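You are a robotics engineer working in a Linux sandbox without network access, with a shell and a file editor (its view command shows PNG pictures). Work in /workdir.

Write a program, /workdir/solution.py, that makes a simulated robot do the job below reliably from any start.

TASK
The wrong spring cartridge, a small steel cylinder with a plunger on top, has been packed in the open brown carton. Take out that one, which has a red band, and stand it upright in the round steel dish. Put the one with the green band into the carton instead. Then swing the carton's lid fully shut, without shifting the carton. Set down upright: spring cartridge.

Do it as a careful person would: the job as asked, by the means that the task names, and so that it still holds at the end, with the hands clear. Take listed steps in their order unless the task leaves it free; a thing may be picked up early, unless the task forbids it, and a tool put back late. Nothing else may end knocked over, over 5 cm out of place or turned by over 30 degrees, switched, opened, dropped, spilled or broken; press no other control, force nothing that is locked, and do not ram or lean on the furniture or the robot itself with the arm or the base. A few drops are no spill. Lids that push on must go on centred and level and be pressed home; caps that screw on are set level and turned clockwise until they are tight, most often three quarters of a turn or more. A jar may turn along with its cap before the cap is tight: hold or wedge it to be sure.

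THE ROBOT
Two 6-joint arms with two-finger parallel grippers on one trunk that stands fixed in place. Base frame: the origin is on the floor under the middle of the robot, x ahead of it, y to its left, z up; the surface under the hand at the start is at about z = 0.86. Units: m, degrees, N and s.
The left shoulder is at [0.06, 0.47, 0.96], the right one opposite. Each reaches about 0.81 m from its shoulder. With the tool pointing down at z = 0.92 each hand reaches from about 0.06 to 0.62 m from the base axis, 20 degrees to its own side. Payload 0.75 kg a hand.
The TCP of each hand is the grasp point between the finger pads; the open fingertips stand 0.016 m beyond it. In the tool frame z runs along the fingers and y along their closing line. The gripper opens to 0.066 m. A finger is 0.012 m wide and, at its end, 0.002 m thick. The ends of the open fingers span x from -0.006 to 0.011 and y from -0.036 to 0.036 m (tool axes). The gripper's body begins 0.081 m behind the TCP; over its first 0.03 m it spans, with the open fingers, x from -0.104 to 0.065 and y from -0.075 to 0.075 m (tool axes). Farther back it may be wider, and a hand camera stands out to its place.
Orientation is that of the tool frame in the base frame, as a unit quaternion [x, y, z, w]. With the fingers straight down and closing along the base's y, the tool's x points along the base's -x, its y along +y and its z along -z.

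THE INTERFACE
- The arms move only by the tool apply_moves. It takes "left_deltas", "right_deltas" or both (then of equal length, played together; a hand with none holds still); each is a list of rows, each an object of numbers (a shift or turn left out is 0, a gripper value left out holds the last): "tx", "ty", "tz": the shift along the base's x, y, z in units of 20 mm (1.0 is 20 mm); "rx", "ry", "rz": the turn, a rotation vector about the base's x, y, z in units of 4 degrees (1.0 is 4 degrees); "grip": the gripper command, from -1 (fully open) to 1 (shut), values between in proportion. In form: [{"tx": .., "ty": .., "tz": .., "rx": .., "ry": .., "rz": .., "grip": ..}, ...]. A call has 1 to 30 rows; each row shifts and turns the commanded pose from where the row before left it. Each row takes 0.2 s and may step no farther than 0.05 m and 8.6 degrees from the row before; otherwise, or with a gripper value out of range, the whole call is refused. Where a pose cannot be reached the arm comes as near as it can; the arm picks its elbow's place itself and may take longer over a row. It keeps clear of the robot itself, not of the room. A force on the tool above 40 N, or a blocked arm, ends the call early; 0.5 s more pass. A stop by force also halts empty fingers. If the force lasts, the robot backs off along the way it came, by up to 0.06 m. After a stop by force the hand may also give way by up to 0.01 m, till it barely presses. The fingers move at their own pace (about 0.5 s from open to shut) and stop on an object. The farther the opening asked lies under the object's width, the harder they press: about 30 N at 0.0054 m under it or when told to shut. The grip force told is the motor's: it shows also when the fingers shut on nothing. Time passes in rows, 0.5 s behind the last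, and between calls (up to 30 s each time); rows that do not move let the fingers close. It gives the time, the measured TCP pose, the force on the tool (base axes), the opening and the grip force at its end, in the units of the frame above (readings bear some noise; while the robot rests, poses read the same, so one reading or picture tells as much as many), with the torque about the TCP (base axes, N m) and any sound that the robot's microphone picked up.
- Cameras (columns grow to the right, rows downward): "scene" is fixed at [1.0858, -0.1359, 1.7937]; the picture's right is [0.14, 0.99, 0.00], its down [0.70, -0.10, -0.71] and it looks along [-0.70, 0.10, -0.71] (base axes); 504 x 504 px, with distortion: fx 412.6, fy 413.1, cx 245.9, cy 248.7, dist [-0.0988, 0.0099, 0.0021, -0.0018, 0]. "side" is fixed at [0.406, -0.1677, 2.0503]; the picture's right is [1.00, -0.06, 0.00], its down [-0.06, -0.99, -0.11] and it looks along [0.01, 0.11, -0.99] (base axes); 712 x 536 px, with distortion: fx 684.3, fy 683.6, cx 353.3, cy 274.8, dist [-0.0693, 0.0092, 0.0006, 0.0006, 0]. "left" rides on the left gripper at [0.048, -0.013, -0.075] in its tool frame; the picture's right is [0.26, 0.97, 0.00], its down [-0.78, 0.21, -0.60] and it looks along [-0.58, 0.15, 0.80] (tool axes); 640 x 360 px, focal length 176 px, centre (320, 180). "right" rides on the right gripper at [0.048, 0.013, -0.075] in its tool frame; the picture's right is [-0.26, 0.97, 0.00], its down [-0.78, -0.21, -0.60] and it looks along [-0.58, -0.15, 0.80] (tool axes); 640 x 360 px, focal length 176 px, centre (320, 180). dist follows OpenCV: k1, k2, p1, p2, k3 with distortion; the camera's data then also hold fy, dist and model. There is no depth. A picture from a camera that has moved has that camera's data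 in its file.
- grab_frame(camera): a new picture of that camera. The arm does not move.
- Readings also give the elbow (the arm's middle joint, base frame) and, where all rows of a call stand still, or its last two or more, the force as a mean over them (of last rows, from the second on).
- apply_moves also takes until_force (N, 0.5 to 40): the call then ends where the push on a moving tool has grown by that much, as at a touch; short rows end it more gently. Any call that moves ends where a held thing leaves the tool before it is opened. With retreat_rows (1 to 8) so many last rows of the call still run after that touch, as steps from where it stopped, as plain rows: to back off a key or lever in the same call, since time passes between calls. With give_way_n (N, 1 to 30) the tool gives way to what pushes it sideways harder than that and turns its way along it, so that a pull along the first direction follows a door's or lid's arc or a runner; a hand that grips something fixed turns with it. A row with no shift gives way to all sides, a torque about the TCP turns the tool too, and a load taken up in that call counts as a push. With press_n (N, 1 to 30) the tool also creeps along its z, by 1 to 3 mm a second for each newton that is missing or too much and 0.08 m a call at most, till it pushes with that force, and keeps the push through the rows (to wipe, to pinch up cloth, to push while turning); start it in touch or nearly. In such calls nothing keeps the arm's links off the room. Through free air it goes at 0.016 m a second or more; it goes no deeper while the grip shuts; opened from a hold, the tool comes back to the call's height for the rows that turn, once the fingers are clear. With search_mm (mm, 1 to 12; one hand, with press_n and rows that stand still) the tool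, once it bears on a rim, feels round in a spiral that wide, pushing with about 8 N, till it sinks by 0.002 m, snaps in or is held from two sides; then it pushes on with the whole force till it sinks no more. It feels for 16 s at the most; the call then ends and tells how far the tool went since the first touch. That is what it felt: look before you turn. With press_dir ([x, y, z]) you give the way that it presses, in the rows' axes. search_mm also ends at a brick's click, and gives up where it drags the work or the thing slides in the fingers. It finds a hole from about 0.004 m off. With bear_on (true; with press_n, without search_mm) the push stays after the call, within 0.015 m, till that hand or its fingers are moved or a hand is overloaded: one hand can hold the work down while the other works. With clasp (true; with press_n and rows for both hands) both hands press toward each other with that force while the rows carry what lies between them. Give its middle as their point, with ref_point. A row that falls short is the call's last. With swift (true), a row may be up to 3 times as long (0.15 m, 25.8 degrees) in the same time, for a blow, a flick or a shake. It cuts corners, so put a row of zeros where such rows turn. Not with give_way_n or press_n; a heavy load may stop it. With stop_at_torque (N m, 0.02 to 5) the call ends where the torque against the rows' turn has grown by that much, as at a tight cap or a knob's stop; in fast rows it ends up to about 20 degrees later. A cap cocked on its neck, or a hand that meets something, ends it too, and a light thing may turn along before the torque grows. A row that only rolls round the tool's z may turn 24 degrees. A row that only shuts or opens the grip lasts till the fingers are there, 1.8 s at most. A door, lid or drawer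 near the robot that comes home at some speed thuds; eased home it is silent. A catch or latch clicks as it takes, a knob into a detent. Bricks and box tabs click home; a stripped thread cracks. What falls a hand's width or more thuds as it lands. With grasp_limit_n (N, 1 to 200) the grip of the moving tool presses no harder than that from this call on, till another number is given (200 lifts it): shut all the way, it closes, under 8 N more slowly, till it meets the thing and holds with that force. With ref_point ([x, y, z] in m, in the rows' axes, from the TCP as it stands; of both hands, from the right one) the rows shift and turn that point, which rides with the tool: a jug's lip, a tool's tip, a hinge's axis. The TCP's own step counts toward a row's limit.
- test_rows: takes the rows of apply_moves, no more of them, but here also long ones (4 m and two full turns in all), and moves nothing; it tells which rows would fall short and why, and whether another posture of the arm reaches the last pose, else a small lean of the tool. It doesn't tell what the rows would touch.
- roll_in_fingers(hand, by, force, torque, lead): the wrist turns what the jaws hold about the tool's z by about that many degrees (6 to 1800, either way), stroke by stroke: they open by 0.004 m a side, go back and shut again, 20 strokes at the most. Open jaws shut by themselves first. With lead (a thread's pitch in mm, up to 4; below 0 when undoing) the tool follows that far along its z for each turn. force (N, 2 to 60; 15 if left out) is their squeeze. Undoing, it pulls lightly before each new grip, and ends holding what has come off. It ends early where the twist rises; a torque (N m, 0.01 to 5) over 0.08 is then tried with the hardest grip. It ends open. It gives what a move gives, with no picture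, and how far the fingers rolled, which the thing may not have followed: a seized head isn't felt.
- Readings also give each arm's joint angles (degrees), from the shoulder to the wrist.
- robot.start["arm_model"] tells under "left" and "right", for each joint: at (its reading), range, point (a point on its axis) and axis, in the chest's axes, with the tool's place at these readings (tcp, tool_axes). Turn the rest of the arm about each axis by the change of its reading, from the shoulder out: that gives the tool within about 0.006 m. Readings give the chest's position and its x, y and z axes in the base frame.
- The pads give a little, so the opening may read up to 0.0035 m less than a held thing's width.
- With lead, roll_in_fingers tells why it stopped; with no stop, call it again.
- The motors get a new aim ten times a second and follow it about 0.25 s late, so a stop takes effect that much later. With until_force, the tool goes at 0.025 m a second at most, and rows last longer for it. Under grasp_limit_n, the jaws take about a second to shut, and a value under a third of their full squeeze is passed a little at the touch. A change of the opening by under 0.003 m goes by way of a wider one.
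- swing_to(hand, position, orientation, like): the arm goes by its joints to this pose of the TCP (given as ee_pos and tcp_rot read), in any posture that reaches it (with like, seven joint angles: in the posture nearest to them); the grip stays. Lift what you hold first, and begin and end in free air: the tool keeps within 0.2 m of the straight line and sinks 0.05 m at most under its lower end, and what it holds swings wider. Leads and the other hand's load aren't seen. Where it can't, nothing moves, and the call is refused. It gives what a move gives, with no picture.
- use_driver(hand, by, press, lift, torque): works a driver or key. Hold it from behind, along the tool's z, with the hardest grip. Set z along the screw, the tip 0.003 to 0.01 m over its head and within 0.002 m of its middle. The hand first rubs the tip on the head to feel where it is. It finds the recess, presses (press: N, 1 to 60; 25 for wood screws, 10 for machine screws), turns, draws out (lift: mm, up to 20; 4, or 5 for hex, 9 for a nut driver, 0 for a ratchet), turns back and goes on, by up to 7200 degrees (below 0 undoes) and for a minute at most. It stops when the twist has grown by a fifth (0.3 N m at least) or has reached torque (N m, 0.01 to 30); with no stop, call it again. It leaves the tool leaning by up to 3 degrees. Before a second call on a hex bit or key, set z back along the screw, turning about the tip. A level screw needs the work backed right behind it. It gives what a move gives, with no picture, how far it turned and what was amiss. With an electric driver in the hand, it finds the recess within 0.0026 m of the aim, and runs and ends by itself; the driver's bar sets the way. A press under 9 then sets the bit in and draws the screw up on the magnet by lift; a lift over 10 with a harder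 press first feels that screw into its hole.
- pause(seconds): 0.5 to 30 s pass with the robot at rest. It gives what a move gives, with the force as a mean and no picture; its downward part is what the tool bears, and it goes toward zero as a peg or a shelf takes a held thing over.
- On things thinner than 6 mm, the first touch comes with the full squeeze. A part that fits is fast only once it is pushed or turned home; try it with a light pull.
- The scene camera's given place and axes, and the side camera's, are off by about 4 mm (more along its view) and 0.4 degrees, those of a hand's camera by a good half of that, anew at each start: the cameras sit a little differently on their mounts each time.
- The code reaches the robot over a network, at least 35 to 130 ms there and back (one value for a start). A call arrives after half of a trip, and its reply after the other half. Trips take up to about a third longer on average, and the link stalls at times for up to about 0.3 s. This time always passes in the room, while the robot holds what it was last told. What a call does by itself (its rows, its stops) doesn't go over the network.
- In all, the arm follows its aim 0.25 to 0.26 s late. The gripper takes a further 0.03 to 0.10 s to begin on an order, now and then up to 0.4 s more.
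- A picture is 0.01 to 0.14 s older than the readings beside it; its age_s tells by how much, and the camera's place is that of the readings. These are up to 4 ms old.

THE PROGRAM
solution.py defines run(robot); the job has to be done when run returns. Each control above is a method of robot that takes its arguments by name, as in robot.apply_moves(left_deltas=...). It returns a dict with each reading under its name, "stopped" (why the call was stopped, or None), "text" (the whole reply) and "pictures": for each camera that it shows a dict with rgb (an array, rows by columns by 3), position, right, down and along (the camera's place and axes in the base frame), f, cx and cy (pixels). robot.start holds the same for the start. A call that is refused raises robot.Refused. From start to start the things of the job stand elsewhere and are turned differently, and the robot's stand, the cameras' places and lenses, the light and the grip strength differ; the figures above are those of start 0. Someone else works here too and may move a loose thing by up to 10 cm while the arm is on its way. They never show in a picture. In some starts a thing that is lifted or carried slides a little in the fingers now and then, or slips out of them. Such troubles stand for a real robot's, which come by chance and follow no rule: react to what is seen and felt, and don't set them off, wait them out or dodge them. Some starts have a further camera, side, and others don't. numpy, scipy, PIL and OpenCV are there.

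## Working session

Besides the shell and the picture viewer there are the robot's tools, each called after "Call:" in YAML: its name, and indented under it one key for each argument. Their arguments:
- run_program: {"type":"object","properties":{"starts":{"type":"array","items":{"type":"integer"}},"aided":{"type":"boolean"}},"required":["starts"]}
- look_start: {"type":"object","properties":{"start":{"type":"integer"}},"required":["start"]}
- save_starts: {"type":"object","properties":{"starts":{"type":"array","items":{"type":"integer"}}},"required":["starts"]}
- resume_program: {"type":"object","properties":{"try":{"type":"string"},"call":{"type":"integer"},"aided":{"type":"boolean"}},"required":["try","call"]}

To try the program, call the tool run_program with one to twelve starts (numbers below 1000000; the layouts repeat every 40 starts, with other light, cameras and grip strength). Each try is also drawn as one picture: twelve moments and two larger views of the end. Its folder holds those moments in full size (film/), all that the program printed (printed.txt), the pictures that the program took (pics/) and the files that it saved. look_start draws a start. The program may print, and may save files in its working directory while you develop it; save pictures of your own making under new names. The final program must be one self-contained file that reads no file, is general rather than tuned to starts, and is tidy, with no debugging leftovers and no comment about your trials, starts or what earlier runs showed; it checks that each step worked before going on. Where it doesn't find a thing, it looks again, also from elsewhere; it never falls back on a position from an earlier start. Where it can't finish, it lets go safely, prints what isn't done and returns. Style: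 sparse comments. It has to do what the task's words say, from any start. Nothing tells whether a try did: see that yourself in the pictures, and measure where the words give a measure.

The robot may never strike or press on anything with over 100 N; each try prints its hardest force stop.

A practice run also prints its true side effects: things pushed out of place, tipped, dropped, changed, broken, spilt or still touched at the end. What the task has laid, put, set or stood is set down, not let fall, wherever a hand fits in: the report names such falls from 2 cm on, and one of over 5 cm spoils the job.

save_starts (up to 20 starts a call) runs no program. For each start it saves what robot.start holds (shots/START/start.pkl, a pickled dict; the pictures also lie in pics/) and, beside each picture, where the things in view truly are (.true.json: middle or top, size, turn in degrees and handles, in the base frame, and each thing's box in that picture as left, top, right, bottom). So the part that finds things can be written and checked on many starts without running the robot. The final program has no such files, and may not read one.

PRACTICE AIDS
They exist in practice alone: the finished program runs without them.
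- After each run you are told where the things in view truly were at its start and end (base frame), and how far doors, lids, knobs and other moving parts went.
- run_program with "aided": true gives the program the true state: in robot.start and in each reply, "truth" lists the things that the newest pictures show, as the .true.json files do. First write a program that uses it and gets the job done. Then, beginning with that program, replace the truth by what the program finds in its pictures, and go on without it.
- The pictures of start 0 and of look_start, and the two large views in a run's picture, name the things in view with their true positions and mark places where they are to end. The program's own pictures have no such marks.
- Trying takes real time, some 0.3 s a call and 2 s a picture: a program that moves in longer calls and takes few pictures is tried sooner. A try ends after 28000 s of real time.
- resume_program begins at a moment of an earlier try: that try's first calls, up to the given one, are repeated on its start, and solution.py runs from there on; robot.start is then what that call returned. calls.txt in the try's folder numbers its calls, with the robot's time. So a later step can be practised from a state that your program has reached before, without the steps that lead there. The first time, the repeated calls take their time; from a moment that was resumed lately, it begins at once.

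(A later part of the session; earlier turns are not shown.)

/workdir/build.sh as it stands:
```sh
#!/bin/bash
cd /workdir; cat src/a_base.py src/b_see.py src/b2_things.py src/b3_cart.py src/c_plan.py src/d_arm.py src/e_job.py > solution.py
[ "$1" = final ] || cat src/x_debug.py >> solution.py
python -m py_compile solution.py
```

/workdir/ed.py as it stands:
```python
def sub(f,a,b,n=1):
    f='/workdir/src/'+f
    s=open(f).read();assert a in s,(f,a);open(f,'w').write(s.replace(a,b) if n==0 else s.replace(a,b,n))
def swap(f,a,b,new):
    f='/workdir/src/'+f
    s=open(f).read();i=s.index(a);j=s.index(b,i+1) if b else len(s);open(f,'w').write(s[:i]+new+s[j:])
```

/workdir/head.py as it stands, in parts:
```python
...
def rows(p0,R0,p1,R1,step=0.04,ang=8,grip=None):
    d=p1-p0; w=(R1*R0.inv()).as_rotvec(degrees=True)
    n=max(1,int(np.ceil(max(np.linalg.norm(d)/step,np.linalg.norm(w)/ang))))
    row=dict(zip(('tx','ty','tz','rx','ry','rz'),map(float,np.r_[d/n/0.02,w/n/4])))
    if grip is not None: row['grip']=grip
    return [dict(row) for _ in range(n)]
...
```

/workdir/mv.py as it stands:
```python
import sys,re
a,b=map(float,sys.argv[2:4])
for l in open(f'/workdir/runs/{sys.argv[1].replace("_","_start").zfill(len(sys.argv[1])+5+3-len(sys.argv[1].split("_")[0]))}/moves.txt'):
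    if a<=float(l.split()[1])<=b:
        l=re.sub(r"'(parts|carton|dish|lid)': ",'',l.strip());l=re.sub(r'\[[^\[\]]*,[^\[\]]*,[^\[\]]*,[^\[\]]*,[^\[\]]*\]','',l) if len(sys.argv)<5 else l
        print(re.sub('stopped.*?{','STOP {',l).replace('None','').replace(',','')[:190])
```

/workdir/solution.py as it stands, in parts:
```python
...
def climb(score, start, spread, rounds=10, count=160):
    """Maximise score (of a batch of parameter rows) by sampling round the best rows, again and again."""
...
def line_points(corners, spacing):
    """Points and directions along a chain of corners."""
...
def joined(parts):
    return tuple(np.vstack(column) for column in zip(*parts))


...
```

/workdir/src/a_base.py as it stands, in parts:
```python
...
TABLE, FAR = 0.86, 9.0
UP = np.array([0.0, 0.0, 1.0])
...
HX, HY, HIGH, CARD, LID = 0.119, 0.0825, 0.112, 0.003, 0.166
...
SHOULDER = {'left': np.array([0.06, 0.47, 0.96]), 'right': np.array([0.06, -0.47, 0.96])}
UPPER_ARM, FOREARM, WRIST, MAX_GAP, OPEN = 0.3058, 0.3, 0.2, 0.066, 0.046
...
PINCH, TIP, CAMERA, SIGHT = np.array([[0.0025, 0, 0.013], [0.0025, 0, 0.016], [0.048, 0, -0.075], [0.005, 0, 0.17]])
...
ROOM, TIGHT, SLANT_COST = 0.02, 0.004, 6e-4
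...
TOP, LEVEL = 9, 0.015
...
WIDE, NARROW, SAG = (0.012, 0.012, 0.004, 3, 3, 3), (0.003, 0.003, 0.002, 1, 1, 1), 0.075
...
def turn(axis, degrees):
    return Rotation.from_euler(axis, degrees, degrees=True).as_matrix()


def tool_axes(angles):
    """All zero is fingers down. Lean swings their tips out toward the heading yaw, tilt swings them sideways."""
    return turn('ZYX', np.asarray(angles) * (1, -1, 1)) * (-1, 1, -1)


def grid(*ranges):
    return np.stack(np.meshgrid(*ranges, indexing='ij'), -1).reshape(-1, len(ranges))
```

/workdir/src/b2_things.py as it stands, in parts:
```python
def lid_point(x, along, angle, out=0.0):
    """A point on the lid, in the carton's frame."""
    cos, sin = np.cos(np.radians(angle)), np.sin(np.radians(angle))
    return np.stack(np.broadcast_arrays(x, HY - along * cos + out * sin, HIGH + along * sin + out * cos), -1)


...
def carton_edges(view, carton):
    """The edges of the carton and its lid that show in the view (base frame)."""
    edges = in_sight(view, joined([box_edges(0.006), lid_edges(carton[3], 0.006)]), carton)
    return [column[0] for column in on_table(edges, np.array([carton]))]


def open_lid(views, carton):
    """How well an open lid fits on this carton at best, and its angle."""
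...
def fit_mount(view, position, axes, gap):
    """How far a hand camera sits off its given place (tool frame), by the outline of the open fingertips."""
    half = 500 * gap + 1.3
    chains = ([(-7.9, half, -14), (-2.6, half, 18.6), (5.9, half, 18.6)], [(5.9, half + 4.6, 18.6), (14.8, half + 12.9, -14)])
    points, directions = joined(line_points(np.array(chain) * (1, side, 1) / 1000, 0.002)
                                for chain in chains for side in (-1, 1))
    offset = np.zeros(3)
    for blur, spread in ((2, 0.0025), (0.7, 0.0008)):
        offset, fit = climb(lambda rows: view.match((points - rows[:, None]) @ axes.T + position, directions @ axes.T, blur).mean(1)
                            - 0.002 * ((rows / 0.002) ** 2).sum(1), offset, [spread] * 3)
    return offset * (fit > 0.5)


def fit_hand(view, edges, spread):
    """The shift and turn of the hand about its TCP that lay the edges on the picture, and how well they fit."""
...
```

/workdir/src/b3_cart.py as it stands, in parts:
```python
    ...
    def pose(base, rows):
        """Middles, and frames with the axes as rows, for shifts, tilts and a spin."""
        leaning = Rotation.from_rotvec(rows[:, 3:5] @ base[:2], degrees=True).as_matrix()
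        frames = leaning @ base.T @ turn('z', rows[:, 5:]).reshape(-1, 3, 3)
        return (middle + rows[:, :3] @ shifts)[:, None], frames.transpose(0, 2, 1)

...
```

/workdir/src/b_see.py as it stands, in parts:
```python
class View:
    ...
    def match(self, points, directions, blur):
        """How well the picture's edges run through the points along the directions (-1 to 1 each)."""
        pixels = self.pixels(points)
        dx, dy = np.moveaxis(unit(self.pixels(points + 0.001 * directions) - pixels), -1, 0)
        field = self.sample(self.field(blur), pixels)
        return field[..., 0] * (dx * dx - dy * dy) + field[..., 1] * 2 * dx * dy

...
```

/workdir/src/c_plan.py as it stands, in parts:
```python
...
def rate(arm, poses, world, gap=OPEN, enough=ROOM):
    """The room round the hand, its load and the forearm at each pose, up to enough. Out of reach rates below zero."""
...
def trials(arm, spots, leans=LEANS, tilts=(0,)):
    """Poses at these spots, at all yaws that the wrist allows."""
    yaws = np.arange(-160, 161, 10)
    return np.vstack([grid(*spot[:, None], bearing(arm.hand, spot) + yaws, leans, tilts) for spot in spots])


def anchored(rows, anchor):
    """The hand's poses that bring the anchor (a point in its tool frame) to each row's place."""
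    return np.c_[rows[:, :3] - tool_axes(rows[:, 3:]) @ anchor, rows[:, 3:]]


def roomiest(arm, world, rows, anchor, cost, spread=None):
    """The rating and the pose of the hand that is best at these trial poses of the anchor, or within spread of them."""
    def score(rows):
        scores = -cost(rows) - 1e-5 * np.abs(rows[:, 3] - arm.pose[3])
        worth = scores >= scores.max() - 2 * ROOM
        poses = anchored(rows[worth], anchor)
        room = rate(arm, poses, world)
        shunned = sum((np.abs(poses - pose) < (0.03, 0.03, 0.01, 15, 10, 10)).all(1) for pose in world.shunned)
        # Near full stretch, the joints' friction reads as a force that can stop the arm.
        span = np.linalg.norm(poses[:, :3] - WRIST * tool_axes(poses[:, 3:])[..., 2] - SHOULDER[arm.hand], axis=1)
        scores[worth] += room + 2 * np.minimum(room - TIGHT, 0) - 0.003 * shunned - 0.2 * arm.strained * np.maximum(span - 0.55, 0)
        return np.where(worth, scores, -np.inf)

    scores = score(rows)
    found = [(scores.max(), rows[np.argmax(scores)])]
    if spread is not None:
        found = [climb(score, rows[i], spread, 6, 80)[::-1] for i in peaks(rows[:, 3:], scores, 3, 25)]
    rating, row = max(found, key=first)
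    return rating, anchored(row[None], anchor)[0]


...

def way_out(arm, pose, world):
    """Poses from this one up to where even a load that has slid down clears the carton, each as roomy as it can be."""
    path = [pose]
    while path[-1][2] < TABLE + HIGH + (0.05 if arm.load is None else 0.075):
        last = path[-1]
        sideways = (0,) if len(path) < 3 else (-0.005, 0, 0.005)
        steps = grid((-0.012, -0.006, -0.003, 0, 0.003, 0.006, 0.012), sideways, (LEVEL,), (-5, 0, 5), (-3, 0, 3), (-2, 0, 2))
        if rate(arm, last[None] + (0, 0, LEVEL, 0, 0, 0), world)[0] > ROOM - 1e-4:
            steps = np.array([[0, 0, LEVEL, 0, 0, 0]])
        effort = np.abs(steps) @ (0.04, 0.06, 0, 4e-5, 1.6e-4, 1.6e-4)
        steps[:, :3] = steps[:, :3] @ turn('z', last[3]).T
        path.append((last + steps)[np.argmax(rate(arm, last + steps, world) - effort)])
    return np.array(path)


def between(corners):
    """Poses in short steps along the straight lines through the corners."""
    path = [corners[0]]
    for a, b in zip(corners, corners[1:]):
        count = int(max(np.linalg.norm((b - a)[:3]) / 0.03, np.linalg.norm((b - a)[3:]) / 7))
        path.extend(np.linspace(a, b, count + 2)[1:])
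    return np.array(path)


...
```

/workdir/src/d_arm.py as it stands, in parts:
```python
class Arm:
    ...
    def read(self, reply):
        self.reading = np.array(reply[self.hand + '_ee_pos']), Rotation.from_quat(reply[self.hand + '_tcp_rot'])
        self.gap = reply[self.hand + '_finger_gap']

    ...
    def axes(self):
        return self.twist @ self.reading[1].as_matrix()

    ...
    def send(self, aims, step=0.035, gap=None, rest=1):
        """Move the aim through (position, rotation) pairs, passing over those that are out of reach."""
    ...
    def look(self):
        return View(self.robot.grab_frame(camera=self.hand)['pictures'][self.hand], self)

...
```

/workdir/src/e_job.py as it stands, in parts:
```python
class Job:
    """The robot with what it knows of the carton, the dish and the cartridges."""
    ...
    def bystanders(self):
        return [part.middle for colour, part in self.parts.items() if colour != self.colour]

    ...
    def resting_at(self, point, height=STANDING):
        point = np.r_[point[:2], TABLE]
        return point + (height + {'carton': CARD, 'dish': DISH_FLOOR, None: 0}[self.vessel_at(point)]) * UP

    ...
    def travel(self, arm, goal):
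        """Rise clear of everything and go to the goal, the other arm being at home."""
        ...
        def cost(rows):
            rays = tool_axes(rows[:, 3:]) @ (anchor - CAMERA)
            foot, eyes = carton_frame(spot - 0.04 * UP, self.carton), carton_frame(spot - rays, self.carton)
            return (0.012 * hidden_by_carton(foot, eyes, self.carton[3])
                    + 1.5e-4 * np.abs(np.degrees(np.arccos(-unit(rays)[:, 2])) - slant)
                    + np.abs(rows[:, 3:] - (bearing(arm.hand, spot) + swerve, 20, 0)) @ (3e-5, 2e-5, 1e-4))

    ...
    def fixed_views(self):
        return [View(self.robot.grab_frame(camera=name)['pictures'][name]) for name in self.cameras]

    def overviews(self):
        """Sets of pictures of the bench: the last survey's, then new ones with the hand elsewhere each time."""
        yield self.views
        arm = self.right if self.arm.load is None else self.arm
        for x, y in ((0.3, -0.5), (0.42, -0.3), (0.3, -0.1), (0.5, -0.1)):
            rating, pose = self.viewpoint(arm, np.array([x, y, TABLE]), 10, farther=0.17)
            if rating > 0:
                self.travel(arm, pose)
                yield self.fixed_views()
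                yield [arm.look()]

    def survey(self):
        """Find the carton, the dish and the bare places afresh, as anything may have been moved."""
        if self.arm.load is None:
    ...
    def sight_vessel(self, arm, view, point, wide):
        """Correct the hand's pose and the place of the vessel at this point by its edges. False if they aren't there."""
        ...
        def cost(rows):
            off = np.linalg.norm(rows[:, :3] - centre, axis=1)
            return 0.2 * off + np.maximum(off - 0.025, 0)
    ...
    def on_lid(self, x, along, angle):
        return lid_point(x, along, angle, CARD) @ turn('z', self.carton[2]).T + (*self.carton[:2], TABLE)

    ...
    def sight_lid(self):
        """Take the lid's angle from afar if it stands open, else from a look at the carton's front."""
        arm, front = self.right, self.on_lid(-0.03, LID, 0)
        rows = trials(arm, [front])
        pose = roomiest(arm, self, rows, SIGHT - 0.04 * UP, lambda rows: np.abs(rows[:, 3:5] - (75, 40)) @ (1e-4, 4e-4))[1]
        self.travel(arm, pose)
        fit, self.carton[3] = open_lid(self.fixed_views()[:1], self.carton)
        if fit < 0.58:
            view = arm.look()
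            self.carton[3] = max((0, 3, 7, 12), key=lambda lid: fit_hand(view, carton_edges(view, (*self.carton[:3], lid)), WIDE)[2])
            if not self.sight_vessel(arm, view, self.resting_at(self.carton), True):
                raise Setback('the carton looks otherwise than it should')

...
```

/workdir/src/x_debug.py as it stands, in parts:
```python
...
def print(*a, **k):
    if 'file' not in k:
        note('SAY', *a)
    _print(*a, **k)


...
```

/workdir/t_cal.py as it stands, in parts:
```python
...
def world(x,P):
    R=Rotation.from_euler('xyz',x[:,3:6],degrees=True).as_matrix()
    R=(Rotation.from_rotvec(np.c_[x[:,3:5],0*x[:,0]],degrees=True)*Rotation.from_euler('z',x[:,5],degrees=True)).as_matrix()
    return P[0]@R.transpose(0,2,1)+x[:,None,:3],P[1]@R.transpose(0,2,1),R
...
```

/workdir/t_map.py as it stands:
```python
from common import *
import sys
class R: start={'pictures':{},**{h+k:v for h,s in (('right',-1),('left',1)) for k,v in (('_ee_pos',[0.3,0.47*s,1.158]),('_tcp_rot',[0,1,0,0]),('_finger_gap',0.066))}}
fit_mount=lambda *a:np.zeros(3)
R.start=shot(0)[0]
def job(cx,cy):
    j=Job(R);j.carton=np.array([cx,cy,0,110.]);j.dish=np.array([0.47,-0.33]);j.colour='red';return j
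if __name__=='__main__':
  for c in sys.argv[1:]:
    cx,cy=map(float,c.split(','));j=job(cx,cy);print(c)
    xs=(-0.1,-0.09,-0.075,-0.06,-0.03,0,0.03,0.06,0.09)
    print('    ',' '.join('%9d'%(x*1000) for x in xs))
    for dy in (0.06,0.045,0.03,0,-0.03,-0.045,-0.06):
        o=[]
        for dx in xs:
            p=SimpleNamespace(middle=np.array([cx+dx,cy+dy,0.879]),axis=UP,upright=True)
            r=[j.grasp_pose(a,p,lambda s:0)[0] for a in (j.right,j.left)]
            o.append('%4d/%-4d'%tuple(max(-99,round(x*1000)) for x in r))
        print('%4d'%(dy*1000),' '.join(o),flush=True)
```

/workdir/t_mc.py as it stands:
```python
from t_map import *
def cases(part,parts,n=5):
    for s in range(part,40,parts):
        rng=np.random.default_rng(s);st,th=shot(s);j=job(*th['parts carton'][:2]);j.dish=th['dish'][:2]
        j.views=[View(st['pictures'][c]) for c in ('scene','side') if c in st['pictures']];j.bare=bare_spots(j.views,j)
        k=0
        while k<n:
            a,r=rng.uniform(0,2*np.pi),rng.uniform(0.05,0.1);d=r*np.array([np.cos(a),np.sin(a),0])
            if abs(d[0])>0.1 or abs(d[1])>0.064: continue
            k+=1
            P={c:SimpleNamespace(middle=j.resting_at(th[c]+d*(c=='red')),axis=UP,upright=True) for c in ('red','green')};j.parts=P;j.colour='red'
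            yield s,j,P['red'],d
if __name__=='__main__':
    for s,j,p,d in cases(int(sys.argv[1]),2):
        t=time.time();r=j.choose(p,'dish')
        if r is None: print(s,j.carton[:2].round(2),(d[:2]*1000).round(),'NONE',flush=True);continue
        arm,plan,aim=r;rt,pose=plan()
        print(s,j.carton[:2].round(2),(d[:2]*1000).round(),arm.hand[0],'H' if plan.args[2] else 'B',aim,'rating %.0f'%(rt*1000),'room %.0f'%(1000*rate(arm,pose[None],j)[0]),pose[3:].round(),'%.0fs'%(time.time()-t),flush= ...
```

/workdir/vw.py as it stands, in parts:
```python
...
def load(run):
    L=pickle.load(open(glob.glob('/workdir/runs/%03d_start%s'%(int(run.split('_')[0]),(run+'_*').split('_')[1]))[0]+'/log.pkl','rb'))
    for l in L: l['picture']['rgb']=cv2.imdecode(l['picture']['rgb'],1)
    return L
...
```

```bash
cd /workdir; for s in 161 147 167; do python br.py 34_$s; done; python mv.py 34_161 0 400 | grep -B2 -A1 "STOP\| 0.0 1[0-9]\.\| 0.0 2[0-9]\." | cut -c1-150 | head -24
```

```text
034_start161 choose r body dish 5 24:pick gap0.0209 48:put dish 59:<the cartridge slipped out of the fingers.> 60:!!SLIP 60:<stopped in row 2 (right hand): the held thing left> choose r body dish 6 76:pick 96:off8 gap0.0209 103:put dish touch 1 load ([8, -1, 21], 23) choose r body carton 0 154:pick gap0.0209 168:put carton 171:!!SLIP 171:<the cartridge slipped out of the fingers.> 185:!!short row 12 (row 12: the arm cant take that pose from this postu 186:!!short row 1 (row 1: the arm cant take that pose from this posture 232:off9 341:off10 372:<Giving up: the green cartridge cant be found.> 379:<Not done: stand the green cartridge in the carton;> 379 DONE 250 {[([474, -145, 887], 0)], [470, -150], [450, 50, 0.0], 110.2}
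034_start147 choose r body dish 13 17:pick gap0.0212 47:put dish 48:F40 53:F40 56:F40 62:F40 65:<the cartridge slipped out of the fingers.> choose r body dish 3 81:pick gap0.0209 109:put dish touch 0 load ([1, 0, 13], 18) choose r body carton 10 183:pick gap0.0212 199:put carton touch 0 load ([1, 0, 14], 19) 278:swing_lid lidseen 3.0 3.8 open 0.23 310:press_lid touch 0 load None lidseen 0.0 -0.0 open 0.21 342:<Done.> 342 DONE 240 {[([443, -275, 887], 0)], [440, -276], [450, 0, 0.0], -0.0}
034_start167 choose r body dish 8 17:pick gap0.0211 39:put dish 41:F40 48:F40 51:F40 58:F40 73:put dish touch 0 load ([6, 0, 20], 15) choose r body stand 17 117:pick gap0.0216 135:put stand 138:!!SLIP 138:<the cartridge slipped out of the fingers.> choose r body stand 10 147:pick gap0.021 168:put stand touch -12 load ([5, 0, 13], -42) choose l body carton 0 211:pick gap0.0211 237:put carton touch 3 load ([3, 1, 12], 24) 325:swing_lid lidseen 3.0 3.9 open 0.35 354:press_lid touch 1 load None lidseen 0.0 -0.0 open 0.35 385:<Done.> 385 DONE 262 {[([456, -202, 887], 0), ([441, 67, 876], 0)], [453, -201], [450, 50, 0.0], -0.0}
41 56.9 right 3 [451  59 929] 0.0112 32.7 [21.4 31.0 1.2]   {[([451 54 890] 4) ([240 -209 873] 0)] [470 -150] [450 50 0.0] 110.2}
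42 57.9 right 2 [449  59 931] 0.0112 32.7 [20.3 31.8 1.9]   {[([449 53 891] 4) ([240 -209 873] 0)] [470 -150] [450 50 0.0] 110.2}
43 59.0 right 3 [445  56 949] 0.0 24.2 [15.0 21.2 -0.1]   {[([450 61 876] 0) ([240 -209 873] 0)] [470 -150] [450 50 0.0] 110.2}
44 60.0 right 6 [442  52 947] 0.0 23.2 [-12.1 -19.6 -3.1]  STOP {[([450 61 876] 0) ([240 -209 873] 0)] [470 -150] [450 50 0.0] 110.2}
45 61.3 right 3 [443  52 958] 0.0 23.6 [-11.9 -18.0 -6.5]   {[([450 61 876] 0) ([240 -209 873] 0)] [470 -150] [450 50 0.0] 110.2}
46 62.4 right 3 [438  46 959] 0.0 24.0 [3.3 4.8 -6.4]   {[([450 61 876] 0) ([240 -209 873] 0)] [470 -150] [450 50 0.0] 110.2}
47 63.6 right 3 [437  46 981] 0.0 24.1 [17.2 26.1 4.1]   {[([450 61 876] 0) ([240 -209 873] 0)] [470 -150] [450 50 0.0] 110.2}
48 65.1 right 5 [ 429   34 1022] 0.0 24.3 [18.3 27.6 6.5]   {[([450 61 876] 0) ([240 -209 873] 0)] [470 -150] [450 50 0.0] 110.2}
49 66.3 right 3 [ 425   27 1036] 0.0 23.8 [17.7 27.7 8.5]   {[([450 61 876] 0) ([240 -209 873] 0)] [470 -150] [450 50 0.0] 110.2}
50 70.7 right 19 [ 306 -468 1167] 0.0 24.2 [0.6 1.4 -8.4]   {[([450 61 876] 0) ([240 -209 873] 0)] [470 -150] [450 50 0.0] 110.2}
53 76.6 right 18 [ 395  -13 1024] 0.0 24.0 [-9.5 -14.6 -3.2]   {[([450 61 876] 0) ([240 -209 873] 0)] [470 -150] [450 50 0.0] 110.2}
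55 80.9 right 3 [ 394  -12 1025] 0.046 0.0 [2.9 4.4 3.2]   {[([450 61 876] 0) ([240 -209 873] 0)] [470 -150] [450 50 0.0] 110.2}
--
124 166.8 right 3 [ 240 -212  888] 0.046 0.2 [1.8 0.7 7.9]   {[([474 -145 887] 0) ([240 -209 873] 0)] [470 -150] [450 50 0.0] 110.2}
126 168.5 right 3 [ 240 -212  888] 0.0209 33.3 [-1.3 -3.2 5.1]   {[([474 -145 887] 0) ([241 -209 873] 0)] [470 -150] [450 50 0.0] 110.2}
127 171.4 right 12 [ 241 -210 1000] 0.0 24.7 [0.1 -0.8 7.3]  STOP {[([474 -145 887] 0) ([160 -416 18] 65)] [470 -150] [450 50 0.0] 110.2}
128 172.5 right 3 [ 240 -210 1018] 0.0 24.0 [0.8 0.4 -9.6]   {[([474 -145 887] 0) ([120 -464 12] 95)] [470 -150] [450 50 0.0] 110.2}
129 173.7 right 3 [ 242 -209 1028] 0.0 24.6 [1.9 0.8 -7.6]   {[([474 -145 887] 0) ([120 -464 12] 95)] [470 -150] [450 50 0.0] 110.2}
130 176.6 right 12 [ 298 -469 1153] 0.0 24.6 [-8.0 1.3 -10.4]   {[([474 -145 887] 0) ([120 -464 12] 95)] [470 -150] [450 50 0.0] 110.2}
133 181.3 right 11 [ 193 -282 1018] 0.0 24.2 [5.9 6.3 6.4]   {[([474 -145 887] 0) ([120 -464 12] 95)] [470 -150] [450 50 0.0] 110.2}
135 185.2 right 13 [ 160 -504 1020] 0.0 24.2 [1.9 5.0 6.2]   {[([474 -145 887] 0)] [470 -150] [450 50 0.0] 110.2}
136 186.0 right 1 [ 160 -506 1020] 0.0 24.4 [-0.5 -1.0 3.6]   {[([474 -145 887] 0)] [470 -150] [450 50 0.0] 110.2}
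137 186.8 right 2 [ 161 -507 1021] 0.0 23.9 [-0.8 0.3 4.3]   {[([474 -145 887] 0)] [470 -150] [450 50 0.0] 110.2}
138 187.6 right 1 [ 161 -508 1021] 0.0 24.0 [-0.3 -1.1 3.8]   {[([474 -145 887] 0)] [470 -150] [450 50 0.0] 110.2}
```

```bash
cd /workdir && cat > t_sl2.py <<'E'
import glob,re,numpy as np
# per pick: lean/tilt, grip force, path of the part relative to the TCP
for d in sorted(glob.glob('runs/0*')):
    if int(d[5:8])<26: continue
    try: L=open(d+'/trace.txt').read().split('\n');M=open(d+'/moves.txt').read().split('\n')
    except: continue
    want=None
    for l in L:
        m=re.search(r'want \[.*?\]\[\s*(\S+)\s+(\S+)\s+(\S+)\]',l)
        if m: want=(int(m[2]),int(m[3]))
        m=re.match(r'\s*([\d.]+) grip 0 (0\.0[0-9]+)',l)
        if not(m and float(m[2])>0.017): continue
        t=float(m[1]);o=[];r0=None;last=None
        for k in M:
            if not k or float(k.split()[1])<t-0.05: continue
            mm=re.search(r'\[\s*(\S+)\s+(\S+)\s+(\S+)\] (\S+) (\S+)',k);p=np.array(mm.groups()[:3],float);g=float(mm[4])
            if g>0.04: break
            P=[np.array(x,float) for x in re.findall(r'\(\[(-?\d+), (-?\d+), (\d+)\]',k)]
            if not P: continue
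            r=min((x-p for x in P),key=np.linalg.norm)
            if r0 is None: r0=r;F=mm[5];z0=p[2]
            if g<0.005: o.append(f"LOST@{float(k.split()[1])-t:.0f}s,h{p[2]-z0:.0f}");break
            if last is not None and r[2]-last[2]<-3.5: o.append(f"slide{r[2]-last[2]:.0f}@{float(k.split()[1])-t:.0f}s,h{p[2]-z0:.0f}")
            last=r
        print(d[5:8]+d[14:].rjust(4),want,'F',F,'rel',r0.astype(int),*o)
E
python t_sl2.py > v/sl.txt; grep -c . v/sl.txt; grep "LOST\|slide" v/sl.txt; echo; grep -v "LOST\|slide" v/sl.txt | awk '{printf "%s%s%s ", $2,$3,$4}'
```

```text
69
026  85 (32, 0) F 33.1 rel [ -1   0 -19] slide-4@25s,h154
026  89 (-15, -5) F 33.7 rel [  5   4 -30] slide-294@59s,h289 slide-8@86s,h32 slide-8@88s,h39 slide-92@91s,h130 slide-19@92s,h149 slide-11@95s,h145 LOST@108s,h130
026  91 (0, 0) F 33.2 rel [ -7   0 -16] slide-4@9s,h158
029  89 (20, 0) F 33.1 rel [  4  -3 -16] LOST@3s,h118
029  89 (45, 0) F 33.2 rel [17 -8 -1] LOST@3s,h91
030 104 (4, 0) F 32.6 rel [  0   6 -19] slide-7@6s,h141
030 112 (20, 0) F 32.2 rel [  1   3 -17] slide-4@4s,h149
030 121 (48, 18) F 23.6 rel [-8 10 -6] slide-10@5s,h9 LOST@26s,h167
030 121 (23, 0) F 22.9 rel [ 5  3 -8] slide-4@21s,h187
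030 129 (16, -11) F 26.3 rel [  4  -6 -17] LOST@30s,h79
030 129 (47, 0) F 25.2 rel [ 15 -13  -5] slide-4@4s,h163
034 116 (11, 26) F 23.2 rel [  0   2 -13] slide-7@18s,h147
034 147 (5, 11) F 33.1 rel [  1   3 -15] LOST@18s,h26
034 161 (19, -11) F 32.5 rel [  3   1 -14] slide-21@8s,h37 LOST@10s,h57
034 161 (28, 0) F 33.3 rel [  1   3 -15] LOST@3s,h112
034 167 (19, -11) F 28.8 rel [  4  -3 -16] slide-4@47s,h40
034 167 (0, 0) F 28.0 rel [ -5  -3 -16] LOST@3s,h105
034 167 (47, 0) F 27.7 rel [  5 -16 -16] slide-6@4s,h168

45(32,0) 45(8,0) 45(0,0) 45(36,0) 49(16,-11) 51(4,0) 51(0,0) 85(8,0) 85(0,0) 85(36,0) 87(4,0) 87(0,0) 87(28,0) 91(2,3) 99(24,0) 89(47,0) 89(20,0) 102(3,4) 102(0,0) 104(5,0) 106(0,0) 106(4,0) 108(2,0) 108(0,0) 110(4,0) 110(4,0) 114(3,7) 121(0,0) 127(20,-13) 127(0,0) 127(28,0) 129(2,-15) 129(0,0) 113(4,5) 113(0,0) 116(20,0) 118(0,0) 118(4,0) 120(3,1) 120(0,0) 123(4,10) 123(20,0) 125(32,0) 125(12,0) 125(0,0) 125(36,0) 139(24,0) 147(19,-12) 147(20,0) 161(23,-7) 167(24,0) 
```

```bash
cd /workdir && cat > t_sl3.py <<'E'
import glob,re,numpy as np
for d in sorted(glob.glob('runs/0*')):
    if int(d[5:8])<16: continue
    try: M=[k for k in open(d+'/moves.txt').read().split('\n') if k];T=open(d+'/trace.txt').read()
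    except: continue
    drops=[float(x) for x in re.findall(r'([\d.]+) DROP',T)]
    R=[]
    for k in M:
        mm=re.search(r'\[\s*(\S+)\s+(\S+)\s+(\S+)\] (\S+) (\S+)',k)
        if mm: R.append((float(k.split()[1]),k.split()[2],np.array(mm.groups()[:3],float),float(mm[4]),float(mm[5]),[np.array(x,float) for x in re.findall(r'\(\[(-?\d+), (-?\d+), (\d+)\], (\d+)',k)]))
    for i in range(1,len(R)-1):
        a,b,c=R[i-1:i+2]
        if a[1]==b[1] and 0.008<a[3]<0.032 and b[3]<0.005 and a[5] and c[5] and not any(abs(b[0]-t)<8 for t in drops):
            other=max(a[5],key=lambda x:np.linalg.norm(x[:3]-a[2]))
            P=[x for x in c[5] if np.linalg.norm(x[:3]-other[:3])>5]
            print(d[5:8],d[14:].rjust(3),'gap',a[3],'F',a[4],'hand',b[2].astype(int),'landed',P and (P[0][:2]-b[2][:2]).astype(int),P and P[0][2:])
E
python t_sl3.py; python - <<'E'
import cv2,glob
f=sorted(glob.glob('/workdir/runs/034_start161/pics/*side.png'))[0]
im=cv2.imread(f);cv2.imwrite('/workdir/v/a.png',im)
E
```

```text
016  10 gap 0.0129 F 33.1 hand [ 435 -107  955] landed [-6  7] [876.   0.]
016  10 gap 0.0125 F 32.9 hand [ 454 -205 1048] landed [-3 83] [875.  95.]
018  11 gap 0.0238 F 32.9 hand [ 338 -322 1025] landed [-24  25] [872.  95.]
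018   2 gap 0.0133 F 20.7 hand [448 -40 964] landed [ 3 22] [875.  95.]
018   2 gap 0.0269 F 20.6 hand [447  -9 947] landed [ -4 -28] [875.  95.]
018  23 gap 0.0129 F 29.4 hand [ 483 -337 1017] landed [ -5 -11] [886.  95.]
018  23 gap 0.0109 F 3.7 hand [ 270 -208  905] landed [  7 -13] [872.  96.]
019  16 gap 0.0126 F 33.2 hand [ 271 -257 1044] landed [-35  25] [872.  95.]
019  16 gap 0.0211 F 33.2 hand [ 230 -222  978] landed [ -3 -11] [872.  95.]
019  18 gap 0.0129 F 33.0 hand [382  30 946] landed [-12  -6] [876.   0.]
019  18 gap 0.0129 F 33.1 hand [ 413 -250 1063] landed [-40  24] [872.  95.]
020  47 gap 0.0214 F 33.3 hand [ 321 -240  993] landed [-16  33] [872.  95.]
020  49 gap 0.0128 F 25.1 hand [494  -3 957] landed [-4 -8] [876.   0.]
020  75 gap 0.0211 F 32.5 hand [489 -60 969] landed [1 9] [876.   0.]
020  76 gap 0.0211 F 26.8 hand [ 477  -98 1028] landed [16  9] [876.   0.]
020  78 gap 0.021 F 32.5 hand [ 273 -188  976] landed [ 1 -9] [873.   0.]
026  87 gap 0.013 F 20.2 hand [278 -81 995] landed [ 0 -8] [873.   0.]
026  89 gap 0.0163 F 33.1 hand [ 332 -149 1039] landed [] []
029  89 gap 0.0215 F 33.1 hand [ 337 -228 1007] landed [-35  -4] [872.  95.]
029  89 gap 0.0209 F 33.2 hand [ 286 -228  967] landed [ 10 -16] [872.  95.]
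030 121 gap 0.013 F 22.5 hand [ 470 -137 1037] landed [-100  236] [875.  95.]
030 121 gap 0.0211 F 23.0 hand [ 304 -133 1049] landed [  4 121] [872.  95.]
030 121 gap 0.013 F 22.5 hand [ 238 -215 1038] landed [ 233 -367] [12. 95.]
030 127 gap 0.0128 F 33.2 hand [ 305 -117 1024] landed [-3 -3] [873.   0.]
030 129 gap 0.021 F 26.2 hand [490   9 975] landed [-37  12] [875.  95.]
034 147 gap 0.0209 F 33.2 hand [451  -2 920] landed [4 6] [876.   0.]
034 161 gap 0.0112 F 32.7 hand [445  56 949] landed [5 5] [876.   0.]
034 161 gap 0.0209 F 33.3 hand [ 241 -210 1000] landed [-121 -254] [12. 95.]
034 167 gap 0.0216 F 28.0 hand [ 324 -239  995] landed [-42   6] [872.  95.]
```

View /workdir/v/a.png

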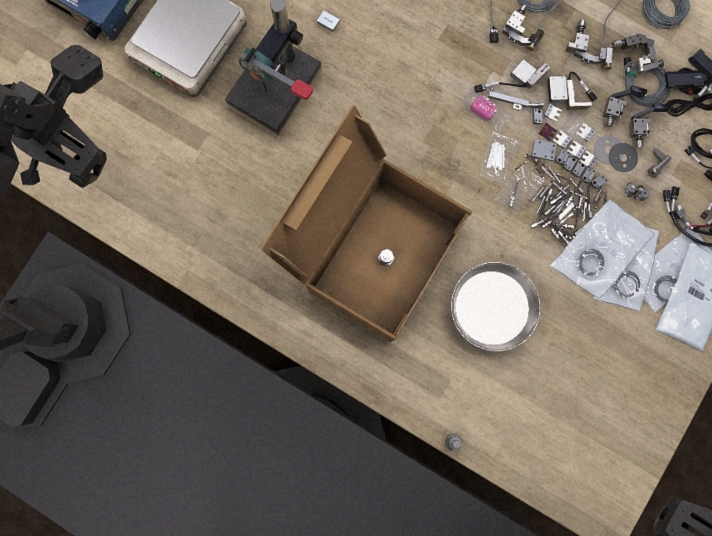

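```bash
cd /workdir && python mv.py 34_147 44 66 a | sed 's/{.*//' | cut -c1-120; python br.py 34_147 17 110 | grep "grasp\|way \[4.. *-\?[0-9]* 89" | cut -c1-130; python - <<'E'
import glob,re,numpy as np
# elbow angle at force stops
E=[]
for d in sorted(glob.glob('/workdir/runs/0[23]*')):
    try: M=open(d+'/moves.txt').read().split('\n')
    except: continue
    e=[float(re.findall(r'\[([^\[\]]*)\]',k)[2].split(',')[3]) for k in M if 'force on the tool' in k]
    if e: print(d[14:],np.round(e))
E
```

```text
29 44.2 right 2 [449  -4 888] 0.0461 0.0 [-5.8 -8.7 -8.5] [53.4 56.6 0.0 31.8 -9.8 85.1 109.8]  
30 45.2 right 2 [450  -2 892] 0.0461 0.0 [-6.9 -9.1 -8.1] [53.4 56.6 0.0 31.1 -9.8 85.0 109.8]  
32 47.3 right 3 [450   0 894] 0.0212 33.1 [18.9 26.4 0.6] [53.4 56.4 0.0 31.1 -9.4 84.7 109.8]  
33 48.6 right 3 [449  -2 899] 0.0212 33.5 [-21.3 -29.3 -5.2] [53.2 54.9 0.0 33.2 -9.0 83.5 111.0] STOP 
36 51.9 right 3 [451  -5 897] 0.0209 33.2 [20.3 27.9 3.4] [53.5 54.9 0.0 33.7 -11.0 83.6 115.8]  
37 53.5 right 3 [451  -4 908] 0.0209 33.0 [8.1 10.6 3.1] [53.5 53.9 0.0 33.5 -10.8 83.9 116.3] STOP 
40 56.8 right 3 [452  -5 904] 0.0209 32.6 [11.1 15.5 4.2] [53.6 53.7 0.0 34.8 -11.7 82.9 116.6] STOP 
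43 60.2 right 3 [450  -4 903] 0.0209 33.3 [14.4 19.1 -1.0] [54.0 53.7 0.0 35.1 -12.4 82.7 117.1]  
44 61.4 right 3 [452  -2 916] 0.0209 33.2 [20.8 28.7 0.0] [54.2 52.4 0.0 35.2 -12.7 82.3 117.0]  
45 62.4 right 3 [452  -3 927] 0.0209 33.2 [-21.4 -30.1 -6.7] [54.2 50.7 0.0 36.8 -13.0 81.4 117.0] STOP 
48 65.6 right 3 [451  -2 920] 0.0 25.6 [22.3 32.8 2.9] [54.2 49.3 0.0 40.7 -12.6 77.7 112.5]  
  17.2    grasp right 0.0 13 [458  -9 892][59 12  0]
  17.2    grasp right 0.0 13 [458  -9 892][59 12  0]
  20.6    grasp right 0.0 13 [458  -9 892][59 12  0]
  20.6    way [458  -9 892][59 12  0] [ 445  -32 1027][59 15 -2] [13 17 20 20 20 20 20 20 20 20]
  23.3    grasp right 0.0 12 [450  -3 892][-59   5  11]
  23.3    way [450  -3 892][-59   5  11] [ 448   -9 1027][-59   5  25] [17 19 20 20 20 20 20 20 20 20]
  47.3    way [449  -2 892][-59   5  11] [ 446   -7 1057][-59   2  29] [-22  19  20  20  20  20  20  20  20  20  20  20]
  48.6    way [449  -2 899][-60   4  12] [ 442   -9 1049][-60   4  28] [-16  19  19  20  20  20  20  20  20  20  20]
  81.0    grasp right 0.0 3 [478   3 891][ 63  19 -15]
  81.0    grasp left 0.0 -367 [473   2 889][ 0 49  0]
  81.0    grasp right 0.0 3 [478   3 891][ 63  19 -15]
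  85.7    grasp right 0.0 3 [478   3 891][ 63  19 -15]
  85.7    way [478   3 891][ 63  19 -15] [ 457  -30 1026][ 58  19 -17] [13 18 20 20 20 20 20 20 20 20]
  87.6    grasp right 0.0 7 [454   2 892][ 61  19 -12]
  87.6    way [454   2 892][ 61  19 -12] [ 451   -3 1027][ 61  22 -10] [13 18 20 20 20 20 20 20 20 20]
 109.7    way [454   2 892][ 61  19 -12] [ 442  -19 1057][ 61  22 -12] [12 18 20 20 20 20 20 20 20 20 20 20]
020_start47 [37. 38. 41.]
026_start49 [36. 36. 36.]
026_start87 [39. 36. 38. 35. 35. 38. 40. 41. 40.]
030_start127 [35. 34. 38. 39. 40. 41. 41.]
030_start129 [35. 36. 35. 39. 39.]
034_start147 [33. 34. 35. 37.]
034_start167 [34. 34. 38. 38.]
```

```bash
cd /workdir && python - <<'E'
from ed import *
swap('c_plan.py','def roomiest','    scores = score(rows)','''def strain(arm, pose):
    """A cost of stretching the arm, as its joints' friction then reads as a force that can stop it."""
    span = np.linalg.norm(pose[..., :3] - WRIST * tool_axes(pose[..., 3:])[..., 2] - SHOULDER[arm.hand], axis=-1)
    return (0.25 if arm.strained else 0.12) * np.maximum(span - 0.55, 0)


def roomiest(arm, world, rows, anchor, cost, spread=None):
    """The rating and the pose of the hand that is best at these trial poses of the anchor, or within spread of them."""
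    def score(rows):
        scores = -cost(rows) - 1e-5 * np.abs(rows[:, 3] - arm.pose[3])
        worth = scores >= scores.max() - 2 * ROOM
        poses = anchored(rows[worth], anchor)
        room = rate(arm, poses, world)
        shunned = sum((np.abs(poses - pose) < (0.03, 0.03, 0.01, 15, 10, 10)).all(1) for pose in world.shunned)
        scores[worth] += room + 2 * np.minimum(room - TIGHT, 0) - 0.003 * shunned - strain(arm, poses)
        return np.where(worth, scores, -np.inf)

''')
sub('c_plan.py','''    return rating, anchored(row[None], anchor)[0]
''','''    pose = anchored(row[None], anchor)[0]
    return rating + strain(arm, pose), pose
''')
swap('c_plan.py','def way_out','def between','''def way_out(arm, pose, world):
    """Poses from this one up to where even a load that has slid down clears the carton, each as roomy as it can be."""
    path = [pose]
    while path[-1][2] < TABLE + HIGH + (0.05 if arm.load is None else 0.075):
        last = path[-1]
        # A load near the bench's edge is drawn in over the bench.
        inward = 0.025 * (arm.load is not None and len(path) > 1 and last[0] < world.carton[0] - HX)
        plain = last + (inward, 0, LEVEL, 0, 0, 0)
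        if rate(arm, plain[None], world)[0] > ROOM - 1e-4:
            path.append(plain)
            continue
        sideways = (0,) if len(path) < 3 else (-0.005, 0, 0.005)
        steps = grid((-0.012, -0.006, -0.003, 0, 0.003, 0.006, 0.012), sideways, (LEVEL,), (-5, 0, 5), (-3, 0, 3), (-2, 0, 2))
        effort = np.abs(steps) @ (0.04, 0.06, 0, 4e-5, 1.6e-4, 1.6e-4)
        steps[:, :3] = steps[:, :3] @ turn('z', last[3]).T
        path.append((last + steps)[np.argmax(rate(arm, last + steps, world) - effort)])
    return np.array(path)


''')
E
./build.sh; cat t_nom.py | head -40
```

```text
from t_map import *
for c in ((.45,-.05),(.5,-.05),(.5,0),(.45,.05),(.55,.05)):
  for st in (False,True):
    j=job(*c);j.right.strained=st;j.bare=[np.array([0.33,-0.12,TABLE]),np.array([0.3,-0.25,TABLE]),np.array([0.36,-0.1,TABLE])]
    p=SimpleNamespace(middle=j.resting_at(j.carton),axis=UP,upright=True);j.parts={'red':p}
    arm,plan,aim=j.choose(p,'dish');rt,pose=plan()
    print(c,st,arm.hand[0],'H' if plan.args[2] else 'B',aim,'rating %.0f'%(rt*1000),'room %.0f'%(1000*rate(arm,pose[None],j)[0]),pose[3:].round(),flush=True)
```

```bash
cd /workdir && export OMP_NUM_THREADS=1; (timeout 500 python t_nom.py > v/nom.txt 2>&1 &) ; timeout 550 python t_mc.py 0 2>&1 | tail -8 | cut -c1-200; cat v/nom.txt
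```

```text
36 [ 0.5  -0.05] [-91. -21.] r H dish rating 8 room 8 [-0. -8.  0.] 3s
36 [ 0.5  -0.05] [ 1. 57.] r B dish rating 7 room 14 [90. 32. -0.] 1s
36 [ 0.5  -0.05] [-33.  62.] r B dish rating 2 room 8 [91. 32.  1.] 2s
38 [ 0.45 -0.05] [-62.   6.] r B dish rating 8 room 13 [131.  16.   8.] 1s
38 [ 0.45 -0.05] [ 47. -21.] r B dish rating 14 room 20 [-71.  12.  13.] 1s
38 [ 0.45 -0.05] [-69.  28.] r B dish rating 5 room 11 [132.  28.   3.] 2s
38 [ 0.45 -0.05] [35. 40.] r B dish rating 14 room 20 [67. 30.  1.] 1s
38 [ 0.45 -0.05] [-61.  45.] r B dish rating 4 room 12 [125.  36.   0.] 2s
(0.45, -0.05) False r B dish rating 14 room 17 [-55.   4.   7.]
(0.45, -0.05) True r B dish rating 12 room 18 [-58.   5.  12.]
(0.5, -0.05) False r B dish rating 12 room 18 [-58.   6.  13.]
(0.5, -0.05) True r B dish rating 9 room 13 [ 61.  16. -10.]
(0.5, 0) False r B dish rating 6 room 11 [ 61.  17. -10.]
(0.5, 0) True r B dish rating 4 room 9 [ 62.  19. -11.]
(0.45, 0.05) False r B dish rating 3 room 9 [ 62.  20. -11.]
(0.45, 0.05) True r B dish rating 3 room 8 [ 61.  20. -11.]
(0.55, 0.05) False l B stand rating -3 room 4 [ 0. 36. -0.]
(0.55, 0.05) True l B stand rating -3 room 4 [ 0. 36. -0.]
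```

```bash
cd /workdir && ./build.sh final && wc -l solution.py && awk 'length>120{print FILENAME":"FNR": "$0}' src/[a-e]*.py; python -m pyflakes solution.py 2>&1 | head; for n in $(grep -o "^def [a-z_]*\|^    def [a-z_]*" solution.py | awk '{print $2}' | sort -u); do [ $(grep -c "\b$n\b" solution.py) -lt 2 ] && echo unused $n; done; for n in $(grep -o "\b[A-Z_]\{2,\}\b" solution.py | sort | uniq -c | awk '$1<2{print $2}'); do echo once $n; done
```

```text
1272 solution.py
src/a_base.py:37: # How far off a hand may be (shifts and turns) at a first look and at a later one, and how far it may sag per reach squared.
src/b2_things.py:37:     return line_points([lid_point(x, along, angle, CARD) for x, along in ((-HX, 0), (-HX, LID), (HX, LID), (HX, 0))], spacing)
src/b2_things.py:127:     chains = ([(-7.9, half, -14), (-2.6, half, 18.6), (5.9, half, 18.6)], [(5.9, half + 4.6, 18.6), (14.8, half + 12.9, -14)])
src/b2_things.py:132:         offset, fit = climb(lambda rows: view.match((points - rows[:, None]) @ axes.T + position, directions @ axes.T, blur).mean(1)
src/c_plan.py:150:         steps = grid((-0.012, -0.006, -0.003, 0, 0.003, 0.006, 0.012), sideways, (LEVEL,), (-5, 0, 5), (-3, 0, 3), (-2, 0, 2))
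src/c_plan.py:182:             via = climb(score, middle + (0, 0, 0.03, 0, 0, 0), spread * np.array((0.05, 0.05, 0.04, 15, 12, 3)), 6, 64)[0]
src/d_arm.py:111:             self.send([(self.aim[0], self.aim[1] * Rotation.from_euler('x', angle, degrees=True)) for angle in (-12, 12, 0)])
src/e_job.py:109:         """Correct the hand's pose and the place of the vessel at this point by its edges. False if they aren't there."""
src/e_job.py:176:         """Inspect one likely place after another, and anything doubtful from other sides, till the cartridge is seen."""
src/e_job.py:184:                 seen = [part for part in seen if all(np.linalg.norm(part.middle - other) > 0.02 for other in self.bystanders())]
src/e_job.py:422:         pose = roomiest(arm, self, rows, SIGHT - 0.04 * UP, lambda rows: np.abs(rows[:, 3:5] - (75, 40)) @ (1e-4, 4e-4))[1]
src/e_job.py:427:             self.carton[3] = max((0, 3, 7, 12), key=lambda lid: fit_hand(view, carton_edges(view, (*self.carton[:3], lid)), WIDE)[2])
python3.13: No module named pyflakes
once INTER_LINEAR
```

```bash
cd /workdir && python - <<'E'
from ed import *
sub('a_base.py',"# How far off a hand may be (shifts and turns) at a first look and at a later one, and how far it may sag per reach squared.","# How far off a hand may be (shifts and turns) at a first look and at a later one; its sag per reach squared.")
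sub('b2_things.py',"    return line_points([lid_point(x, along, angle, CARD) for x, along in ((-HX, 0), (-HX, LID), (HX, LID), (HX, 0))], spacing)",
"    corners = ((-HX, 0), (-HX, LID), (HX, LID), (HX, 0))\n    return line_points([lid_point(x, along, angle, CARD) for x, along in corners], spacing)")
swap('b2_things.py',"    chains = ([(-7.9","    return offset * (fit",'''    chains = ([(-7.9, half, -14), (-2.6, half, 18.6), (5.9, half, 18.6)],
              [(5.9, half + 4.6, 18.6), (14.8, half + 12.9, -14)])
    points, directions = joined(line_points(np.array(chain) * (1, side, 1) / 1000, 0.002)
                                for chain in chains for side in (-1, 1))

    def score(blur, rows):
        edges = view.match((points - rows[:, None]) @ axes.T + position, directions @ axes.T, blur)
        return edges.mean(1) - 0.002 * ((rows / 0.002) ** 2).sum(1)

    offset = np.zeros(3)
    for blur, spread in ((2, 0.0025), (0.7, 0.0008)):
        offset, fit = climb(partial(score, blur), offset, [spread] * 3)
''')
sub('c_plan.py',"sideways, (LEVEL,), (-5, 0, 5), (-3, 0, 3), (-2, 0, 2))","sideways, (LEVEL,),\n                     (-5, 0, 5), (-3, 0, 3), (-2, 0, 2))")
sub('c_plan.py',"            via = climb(score, middle + (0, 0, 0.03, 0, 0, 0), spread * np.array((0.05, 0.05, 0.04, 15, 12, 3)), 6, 64)[0]",
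"            scatter = spread * np.array((0.05, 0.05, 0.04, 15, 12, 3))\n            via = climb(score, middle + (0, 0, 0.03, 0, 0, 0), scatter, 6, 64)[0]")
sub('d_arm.py',"            self.send([(self.aim[0], self.aim[1] * Rotation.from_euler('x', angle, degrees=True)) for angle in (-12, 12, 0)])",
"            self.send([(self.aim[0], self.aim[1] * Rotation.from_matrix(turn('x', angle))) for angle in (-12, 12, 0)])")
sub('e_job.py',"Correct the hand's pose and the place of the vessel at this point by its edges. False if they aren't there.","Correct the hand's pose and the vessel's place by the edges of the vessel at this point. False if unseen.")
sub('e_job.py',"Inspect one likely place after another, and anything doubtful from other sides, till the cartridge is seen.","Inspect the likely places in turn, and anything doubtful from other sides, till the cartridge is seen.")
sub('e_job.py',"                seen = [part for part in seen if all(np.linalg.norm(part.middle - other) > 0.02 for other in self.bystanders())]",
"                seen = [part for part in seen\n                        if all(np.linalg.norm(part.middle - other) > 0.02 for other in self.bystanders())]")
swap('e_job.py',"        arm, front = self.right, self.on_lid(-0.03","            if not self.sight_vessel(arm, view, self.resting_at(self.carton)",'''        arm = self.right
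        pose = roomiest(arm, self, trials(arm, [self.on_lid(-0.03, LID, 0)]), SIGHT - 0.04 * UP,
                        lambda rows: np.abs(rows[:, 3:5] - (75, 40)) @ (1e-4, 4e-4))[1]
        self.travel(arm, pose)
        fit, self.carton[3] = open_lid(self.fixed_views()[:1], self.carton)
        if fit < 0.58:
            view = arm.look()
            fits = {lid: fit_hand(view, carton_edges(view, (*self.carton[:3], lid)), WIDE)[2] for lid in (0, 3, 7, 12)}
            self.carton[3] = max(fits, key=fits.get)
''')
E
./build.sh final && awk 'length>120' solution.py; cp -r src old/src_v31; grep -n "open(\|pickle\|truth\|print(" solution.py; python - <<'E'
import pickle,sys,glob,types
sys.path.insert(0,'/workdir')
import solution as s, numpy as np
f=sorted(glob.glob('/workdir/shots/*/start.pkl'))[0]
r=types.SimpleNamespace(start=pickle.load(open(f,'rb')))
j=s.Job(r);print(j.right.mount,j.left.mount)
E
```

```text
1265:            print(f'Trying again: {setback}.')
1267:            print(f'Giving up: {failure}.')
1282:    print('Not done: ' + '; '.join(step[0] for step in steps) + '.' if steps else 'Done.')
[-0.00055205 -0.00270628 -0.00271236] [-0.00173184 -0.00080517  0.0027133 ]
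```

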